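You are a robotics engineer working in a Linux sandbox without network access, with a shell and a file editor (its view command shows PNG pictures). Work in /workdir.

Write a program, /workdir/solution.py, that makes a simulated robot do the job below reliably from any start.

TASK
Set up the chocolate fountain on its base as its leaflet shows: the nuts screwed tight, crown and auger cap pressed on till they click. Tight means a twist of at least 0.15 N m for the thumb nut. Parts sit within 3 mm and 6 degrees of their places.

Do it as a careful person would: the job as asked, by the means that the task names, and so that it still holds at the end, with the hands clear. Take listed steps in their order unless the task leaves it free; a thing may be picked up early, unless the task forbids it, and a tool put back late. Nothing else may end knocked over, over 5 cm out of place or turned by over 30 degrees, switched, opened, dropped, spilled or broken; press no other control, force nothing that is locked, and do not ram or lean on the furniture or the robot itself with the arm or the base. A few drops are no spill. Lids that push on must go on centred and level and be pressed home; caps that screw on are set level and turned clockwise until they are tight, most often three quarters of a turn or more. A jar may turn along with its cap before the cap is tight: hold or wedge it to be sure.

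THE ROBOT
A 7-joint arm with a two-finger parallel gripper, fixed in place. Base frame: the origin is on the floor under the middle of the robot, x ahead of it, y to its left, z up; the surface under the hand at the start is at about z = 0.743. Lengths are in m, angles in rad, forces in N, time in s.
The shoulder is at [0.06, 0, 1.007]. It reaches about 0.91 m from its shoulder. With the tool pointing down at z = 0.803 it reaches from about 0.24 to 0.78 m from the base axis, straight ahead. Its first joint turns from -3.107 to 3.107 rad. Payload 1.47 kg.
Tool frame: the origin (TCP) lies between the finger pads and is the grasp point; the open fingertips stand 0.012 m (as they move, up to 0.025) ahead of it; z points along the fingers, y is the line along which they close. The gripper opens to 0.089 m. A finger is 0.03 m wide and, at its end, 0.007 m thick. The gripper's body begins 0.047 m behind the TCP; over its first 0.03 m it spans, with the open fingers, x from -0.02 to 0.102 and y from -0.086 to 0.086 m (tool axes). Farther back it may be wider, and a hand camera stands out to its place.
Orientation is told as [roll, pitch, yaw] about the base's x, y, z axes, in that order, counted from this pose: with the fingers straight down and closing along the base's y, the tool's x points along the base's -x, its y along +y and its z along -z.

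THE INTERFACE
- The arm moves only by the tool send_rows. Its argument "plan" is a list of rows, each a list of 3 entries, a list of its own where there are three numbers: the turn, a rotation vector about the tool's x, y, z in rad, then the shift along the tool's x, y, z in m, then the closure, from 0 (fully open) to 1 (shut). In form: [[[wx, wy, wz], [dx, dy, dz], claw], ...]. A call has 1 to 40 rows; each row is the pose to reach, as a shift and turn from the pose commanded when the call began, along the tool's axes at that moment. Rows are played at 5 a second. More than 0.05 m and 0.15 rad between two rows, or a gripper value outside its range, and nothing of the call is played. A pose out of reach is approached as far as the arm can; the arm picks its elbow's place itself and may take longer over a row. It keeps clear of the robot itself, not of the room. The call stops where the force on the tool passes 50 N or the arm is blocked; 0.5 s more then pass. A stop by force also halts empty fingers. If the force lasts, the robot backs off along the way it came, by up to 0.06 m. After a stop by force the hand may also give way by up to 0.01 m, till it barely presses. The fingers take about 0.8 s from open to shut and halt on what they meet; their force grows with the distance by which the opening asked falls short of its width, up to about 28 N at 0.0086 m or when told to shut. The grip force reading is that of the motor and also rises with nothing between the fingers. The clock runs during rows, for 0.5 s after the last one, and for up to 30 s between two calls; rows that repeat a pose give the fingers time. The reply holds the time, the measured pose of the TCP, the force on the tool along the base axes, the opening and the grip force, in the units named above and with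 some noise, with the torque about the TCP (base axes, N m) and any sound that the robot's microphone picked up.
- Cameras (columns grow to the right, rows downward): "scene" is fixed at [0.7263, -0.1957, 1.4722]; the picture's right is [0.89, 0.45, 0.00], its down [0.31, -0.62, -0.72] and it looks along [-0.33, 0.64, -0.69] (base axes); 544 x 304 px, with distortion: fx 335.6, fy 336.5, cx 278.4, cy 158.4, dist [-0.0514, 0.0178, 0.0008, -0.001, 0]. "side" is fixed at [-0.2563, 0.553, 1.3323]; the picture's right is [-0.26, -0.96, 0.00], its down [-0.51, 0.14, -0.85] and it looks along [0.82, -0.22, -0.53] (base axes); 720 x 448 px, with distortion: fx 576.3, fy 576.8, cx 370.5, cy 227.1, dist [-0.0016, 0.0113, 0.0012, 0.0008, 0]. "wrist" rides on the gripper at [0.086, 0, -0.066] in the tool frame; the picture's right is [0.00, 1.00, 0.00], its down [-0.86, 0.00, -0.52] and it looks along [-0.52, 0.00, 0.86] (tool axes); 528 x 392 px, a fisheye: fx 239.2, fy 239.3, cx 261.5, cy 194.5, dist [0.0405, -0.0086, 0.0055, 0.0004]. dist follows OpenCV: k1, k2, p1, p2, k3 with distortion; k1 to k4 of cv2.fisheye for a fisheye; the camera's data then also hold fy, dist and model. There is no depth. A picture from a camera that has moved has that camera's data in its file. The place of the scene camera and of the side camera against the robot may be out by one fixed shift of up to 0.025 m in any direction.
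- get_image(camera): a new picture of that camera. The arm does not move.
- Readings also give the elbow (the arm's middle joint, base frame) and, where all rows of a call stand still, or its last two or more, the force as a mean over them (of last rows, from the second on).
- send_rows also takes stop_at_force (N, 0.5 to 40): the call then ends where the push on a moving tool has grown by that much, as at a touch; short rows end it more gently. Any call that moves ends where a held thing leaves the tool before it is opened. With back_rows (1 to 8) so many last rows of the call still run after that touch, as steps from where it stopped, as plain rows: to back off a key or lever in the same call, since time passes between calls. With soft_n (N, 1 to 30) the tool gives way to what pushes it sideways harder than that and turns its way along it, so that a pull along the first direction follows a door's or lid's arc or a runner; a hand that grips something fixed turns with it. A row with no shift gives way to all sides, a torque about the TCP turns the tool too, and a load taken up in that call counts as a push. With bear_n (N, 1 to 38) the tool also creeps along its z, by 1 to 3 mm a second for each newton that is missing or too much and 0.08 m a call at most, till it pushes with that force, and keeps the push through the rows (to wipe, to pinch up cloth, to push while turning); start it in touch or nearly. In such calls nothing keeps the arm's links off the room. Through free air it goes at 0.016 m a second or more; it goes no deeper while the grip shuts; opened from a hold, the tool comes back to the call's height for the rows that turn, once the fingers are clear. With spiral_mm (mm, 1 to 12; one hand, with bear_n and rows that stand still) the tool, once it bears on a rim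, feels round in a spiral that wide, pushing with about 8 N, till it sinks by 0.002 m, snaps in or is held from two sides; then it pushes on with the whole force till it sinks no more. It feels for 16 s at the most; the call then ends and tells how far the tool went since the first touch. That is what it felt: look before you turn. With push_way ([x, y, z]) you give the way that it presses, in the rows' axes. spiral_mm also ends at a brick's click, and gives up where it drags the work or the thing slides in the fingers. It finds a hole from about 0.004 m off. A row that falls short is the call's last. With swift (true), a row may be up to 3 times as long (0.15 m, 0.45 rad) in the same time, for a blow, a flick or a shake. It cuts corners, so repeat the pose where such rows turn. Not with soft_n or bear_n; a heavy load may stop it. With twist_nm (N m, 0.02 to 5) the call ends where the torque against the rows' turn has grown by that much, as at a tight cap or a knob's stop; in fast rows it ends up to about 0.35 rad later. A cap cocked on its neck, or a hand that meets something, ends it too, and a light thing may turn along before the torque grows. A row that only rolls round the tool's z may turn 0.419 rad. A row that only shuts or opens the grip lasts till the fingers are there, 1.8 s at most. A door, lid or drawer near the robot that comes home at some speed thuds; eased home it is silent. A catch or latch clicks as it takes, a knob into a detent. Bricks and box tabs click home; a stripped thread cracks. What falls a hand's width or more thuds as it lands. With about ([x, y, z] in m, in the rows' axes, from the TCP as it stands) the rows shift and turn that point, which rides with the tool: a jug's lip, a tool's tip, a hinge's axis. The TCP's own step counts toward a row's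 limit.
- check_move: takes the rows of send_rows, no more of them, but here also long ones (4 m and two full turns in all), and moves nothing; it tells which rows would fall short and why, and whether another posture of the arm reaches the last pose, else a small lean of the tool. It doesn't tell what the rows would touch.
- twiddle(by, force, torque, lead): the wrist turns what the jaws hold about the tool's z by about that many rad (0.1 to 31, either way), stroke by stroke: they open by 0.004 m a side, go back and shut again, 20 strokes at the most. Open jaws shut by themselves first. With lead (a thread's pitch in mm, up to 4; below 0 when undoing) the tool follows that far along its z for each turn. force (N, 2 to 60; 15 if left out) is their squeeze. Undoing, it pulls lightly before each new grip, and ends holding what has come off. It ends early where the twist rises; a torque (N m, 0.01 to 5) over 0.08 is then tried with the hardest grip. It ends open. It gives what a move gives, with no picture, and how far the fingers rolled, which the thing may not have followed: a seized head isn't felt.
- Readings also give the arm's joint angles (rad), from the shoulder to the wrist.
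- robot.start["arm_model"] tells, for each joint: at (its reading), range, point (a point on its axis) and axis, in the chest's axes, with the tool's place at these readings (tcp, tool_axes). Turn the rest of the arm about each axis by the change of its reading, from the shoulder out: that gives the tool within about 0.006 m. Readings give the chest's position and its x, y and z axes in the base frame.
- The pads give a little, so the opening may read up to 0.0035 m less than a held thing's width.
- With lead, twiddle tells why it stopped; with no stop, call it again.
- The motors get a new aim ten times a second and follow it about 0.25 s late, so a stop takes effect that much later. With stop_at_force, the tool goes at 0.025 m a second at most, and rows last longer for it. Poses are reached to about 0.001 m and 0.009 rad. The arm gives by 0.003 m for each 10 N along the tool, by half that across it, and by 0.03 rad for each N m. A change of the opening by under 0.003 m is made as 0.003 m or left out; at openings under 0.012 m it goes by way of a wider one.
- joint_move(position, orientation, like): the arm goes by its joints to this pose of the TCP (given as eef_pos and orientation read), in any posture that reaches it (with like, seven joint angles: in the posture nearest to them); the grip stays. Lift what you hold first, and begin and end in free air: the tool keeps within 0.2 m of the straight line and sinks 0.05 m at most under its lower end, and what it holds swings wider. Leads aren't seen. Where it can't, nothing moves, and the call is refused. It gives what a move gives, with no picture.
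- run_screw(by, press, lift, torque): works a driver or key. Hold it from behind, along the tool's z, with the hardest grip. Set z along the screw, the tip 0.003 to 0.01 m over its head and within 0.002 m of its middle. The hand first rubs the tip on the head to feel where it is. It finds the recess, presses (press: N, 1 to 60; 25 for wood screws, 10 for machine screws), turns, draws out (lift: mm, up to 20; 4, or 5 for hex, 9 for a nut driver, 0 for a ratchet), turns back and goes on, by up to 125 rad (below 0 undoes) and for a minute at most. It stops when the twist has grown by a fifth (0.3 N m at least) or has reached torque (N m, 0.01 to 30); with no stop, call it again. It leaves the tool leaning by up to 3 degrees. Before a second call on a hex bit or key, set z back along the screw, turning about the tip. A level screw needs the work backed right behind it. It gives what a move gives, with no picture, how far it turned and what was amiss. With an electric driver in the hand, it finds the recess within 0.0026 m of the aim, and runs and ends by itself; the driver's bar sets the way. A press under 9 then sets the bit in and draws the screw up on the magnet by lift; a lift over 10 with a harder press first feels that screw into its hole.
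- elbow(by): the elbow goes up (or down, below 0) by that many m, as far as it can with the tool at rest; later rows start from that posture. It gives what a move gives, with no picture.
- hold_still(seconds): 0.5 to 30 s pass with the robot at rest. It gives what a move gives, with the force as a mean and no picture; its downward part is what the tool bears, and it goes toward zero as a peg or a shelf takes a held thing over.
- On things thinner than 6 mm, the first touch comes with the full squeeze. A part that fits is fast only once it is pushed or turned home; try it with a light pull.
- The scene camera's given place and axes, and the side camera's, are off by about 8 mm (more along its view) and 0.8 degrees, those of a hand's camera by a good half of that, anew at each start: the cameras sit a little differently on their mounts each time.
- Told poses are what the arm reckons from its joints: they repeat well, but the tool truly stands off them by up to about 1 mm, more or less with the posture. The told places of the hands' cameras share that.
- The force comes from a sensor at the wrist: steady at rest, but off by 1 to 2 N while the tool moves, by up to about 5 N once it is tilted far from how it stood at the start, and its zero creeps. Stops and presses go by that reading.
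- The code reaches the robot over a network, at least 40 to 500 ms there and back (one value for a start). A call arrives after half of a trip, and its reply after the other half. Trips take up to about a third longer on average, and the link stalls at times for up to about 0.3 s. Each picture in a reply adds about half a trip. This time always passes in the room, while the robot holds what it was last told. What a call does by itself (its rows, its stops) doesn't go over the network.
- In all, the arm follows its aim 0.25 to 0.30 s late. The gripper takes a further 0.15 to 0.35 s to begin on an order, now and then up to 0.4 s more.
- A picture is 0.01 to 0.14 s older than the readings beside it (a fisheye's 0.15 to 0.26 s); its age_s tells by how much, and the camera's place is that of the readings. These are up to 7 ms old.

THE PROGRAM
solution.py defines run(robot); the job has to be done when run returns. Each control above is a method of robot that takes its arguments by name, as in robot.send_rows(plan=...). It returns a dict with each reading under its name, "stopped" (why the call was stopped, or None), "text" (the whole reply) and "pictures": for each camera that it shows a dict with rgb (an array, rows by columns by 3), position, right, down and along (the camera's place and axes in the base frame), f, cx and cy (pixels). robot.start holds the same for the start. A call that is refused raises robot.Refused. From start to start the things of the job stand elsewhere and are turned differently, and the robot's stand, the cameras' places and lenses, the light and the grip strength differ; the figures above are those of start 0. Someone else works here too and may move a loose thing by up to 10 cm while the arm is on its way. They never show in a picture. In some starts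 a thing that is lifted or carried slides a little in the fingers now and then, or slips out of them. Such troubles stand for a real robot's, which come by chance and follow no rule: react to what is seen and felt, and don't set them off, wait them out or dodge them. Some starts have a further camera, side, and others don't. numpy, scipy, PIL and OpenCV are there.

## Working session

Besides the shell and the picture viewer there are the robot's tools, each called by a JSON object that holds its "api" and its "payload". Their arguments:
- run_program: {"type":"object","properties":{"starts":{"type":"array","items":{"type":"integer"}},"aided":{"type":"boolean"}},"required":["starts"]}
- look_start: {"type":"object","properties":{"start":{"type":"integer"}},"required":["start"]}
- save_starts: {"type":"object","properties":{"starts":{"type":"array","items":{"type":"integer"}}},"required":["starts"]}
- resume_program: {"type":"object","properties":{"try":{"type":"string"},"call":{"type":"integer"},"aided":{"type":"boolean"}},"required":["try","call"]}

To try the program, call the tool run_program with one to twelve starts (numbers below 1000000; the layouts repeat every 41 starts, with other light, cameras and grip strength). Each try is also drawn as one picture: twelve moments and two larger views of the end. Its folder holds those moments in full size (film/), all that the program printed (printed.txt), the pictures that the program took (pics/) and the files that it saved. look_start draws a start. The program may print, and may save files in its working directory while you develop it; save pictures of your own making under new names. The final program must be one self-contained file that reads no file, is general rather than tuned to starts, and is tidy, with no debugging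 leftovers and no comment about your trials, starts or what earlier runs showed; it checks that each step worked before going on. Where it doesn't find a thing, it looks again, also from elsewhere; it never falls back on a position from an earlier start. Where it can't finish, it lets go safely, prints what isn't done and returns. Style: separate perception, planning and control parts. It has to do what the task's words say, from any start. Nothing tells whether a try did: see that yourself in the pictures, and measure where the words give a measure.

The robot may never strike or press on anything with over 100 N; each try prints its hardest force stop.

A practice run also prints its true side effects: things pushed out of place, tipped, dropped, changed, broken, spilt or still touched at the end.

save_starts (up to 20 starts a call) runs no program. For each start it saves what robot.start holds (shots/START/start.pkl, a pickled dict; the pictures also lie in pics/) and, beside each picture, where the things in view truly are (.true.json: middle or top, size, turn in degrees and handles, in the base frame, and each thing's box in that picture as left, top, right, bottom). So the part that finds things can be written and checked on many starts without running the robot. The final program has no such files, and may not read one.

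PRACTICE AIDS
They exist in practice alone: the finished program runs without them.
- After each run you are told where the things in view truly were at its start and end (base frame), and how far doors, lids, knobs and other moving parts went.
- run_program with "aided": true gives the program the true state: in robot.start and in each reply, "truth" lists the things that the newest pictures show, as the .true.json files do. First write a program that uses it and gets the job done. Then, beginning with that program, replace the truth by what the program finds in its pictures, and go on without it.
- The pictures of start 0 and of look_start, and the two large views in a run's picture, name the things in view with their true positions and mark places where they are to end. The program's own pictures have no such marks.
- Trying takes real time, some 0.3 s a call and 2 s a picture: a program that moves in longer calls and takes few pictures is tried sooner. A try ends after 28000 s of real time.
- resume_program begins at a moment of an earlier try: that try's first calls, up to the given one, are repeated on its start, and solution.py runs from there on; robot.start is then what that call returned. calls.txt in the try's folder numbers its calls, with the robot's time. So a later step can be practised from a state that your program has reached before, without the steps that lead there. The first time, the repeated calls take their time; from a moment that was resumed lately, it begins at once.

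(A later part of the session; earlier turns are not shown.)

View /tmp/s100_nuts_b.png

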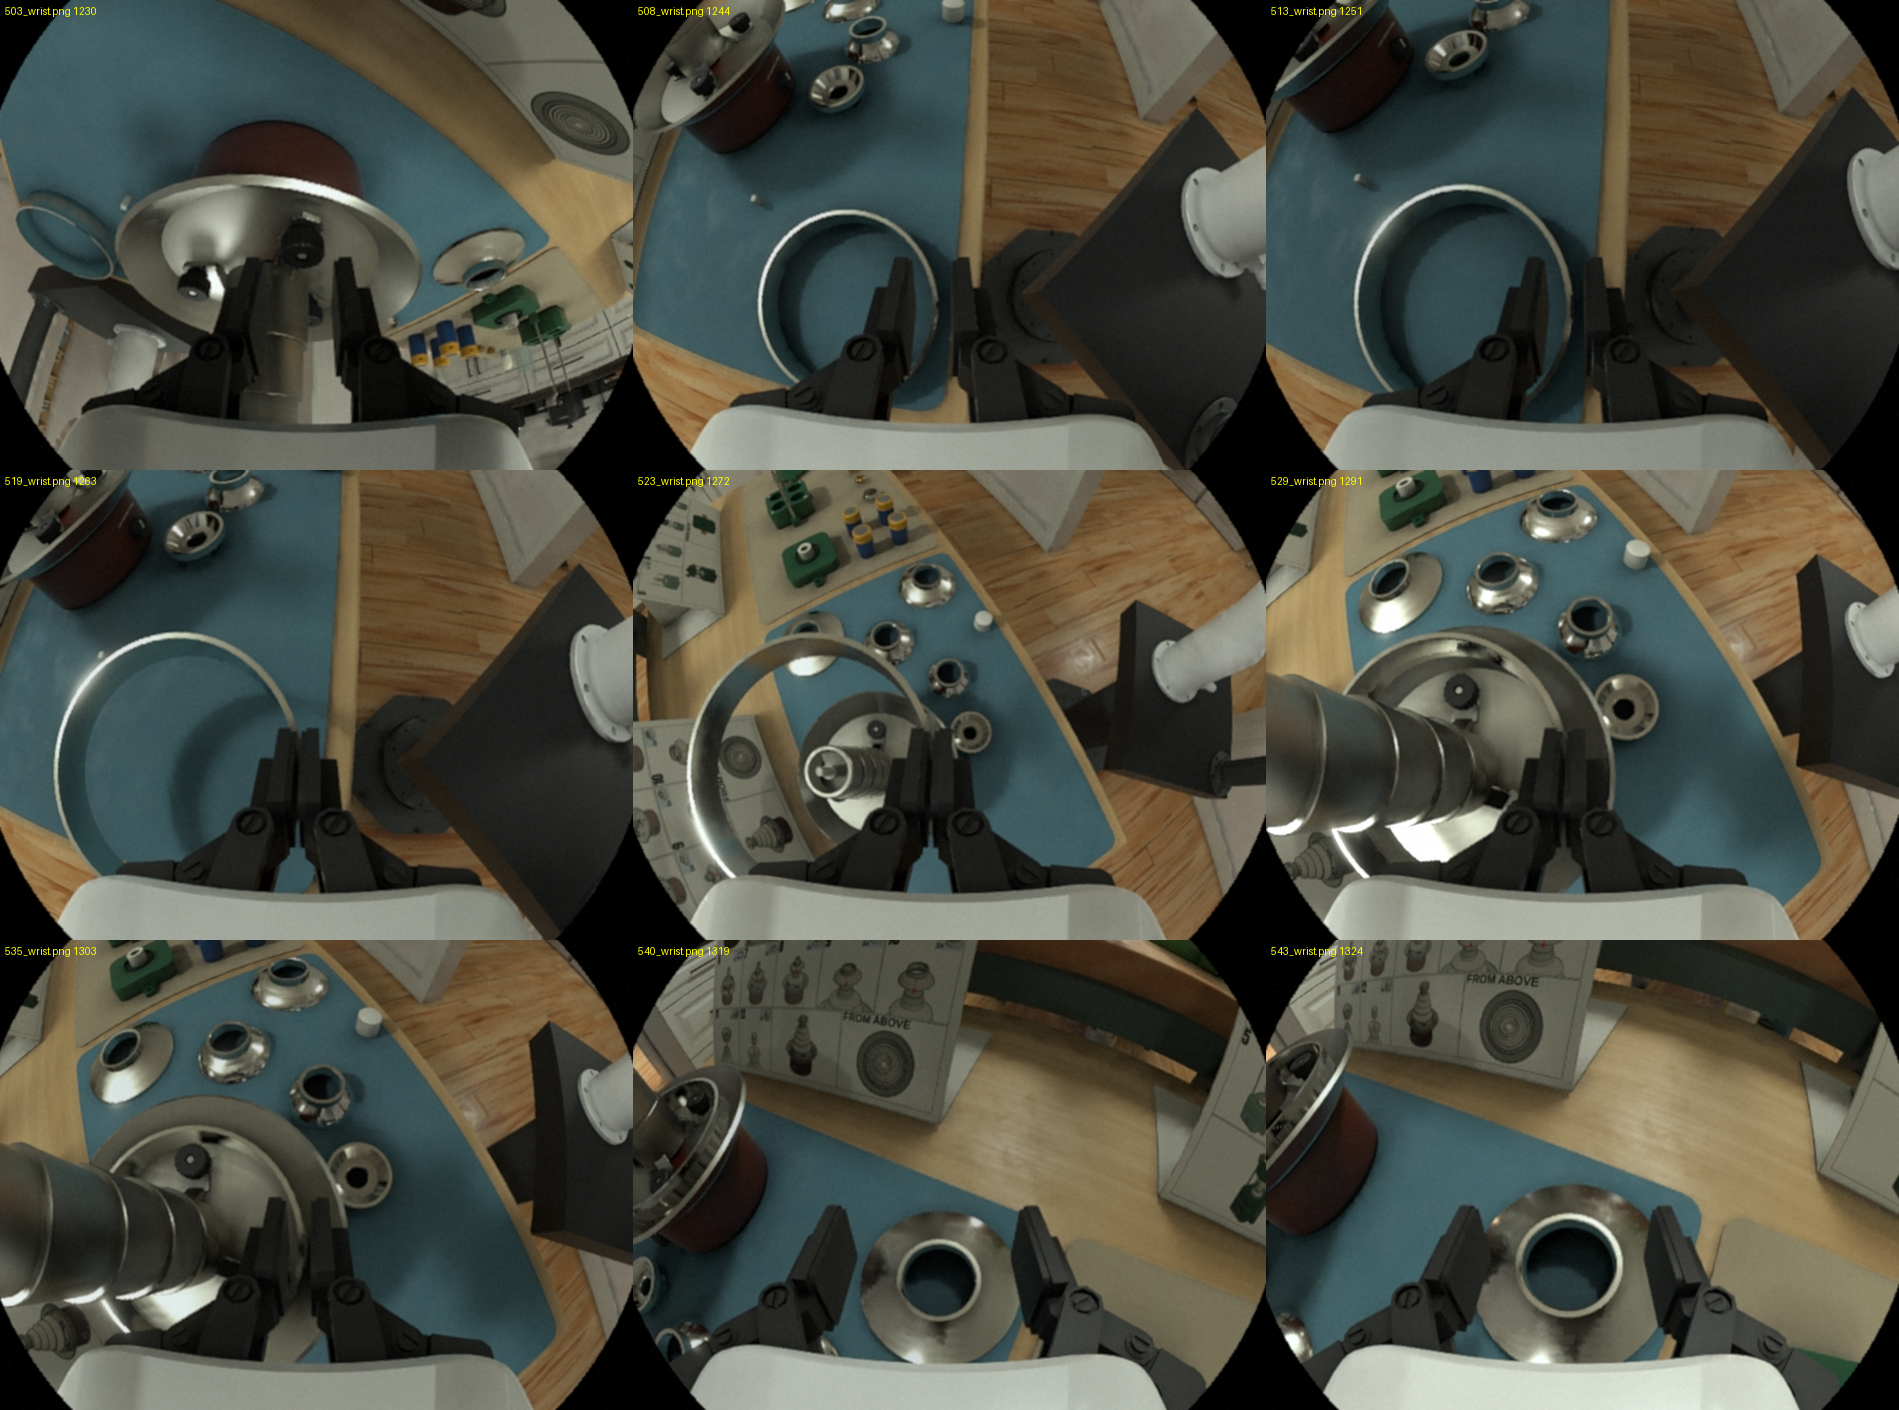

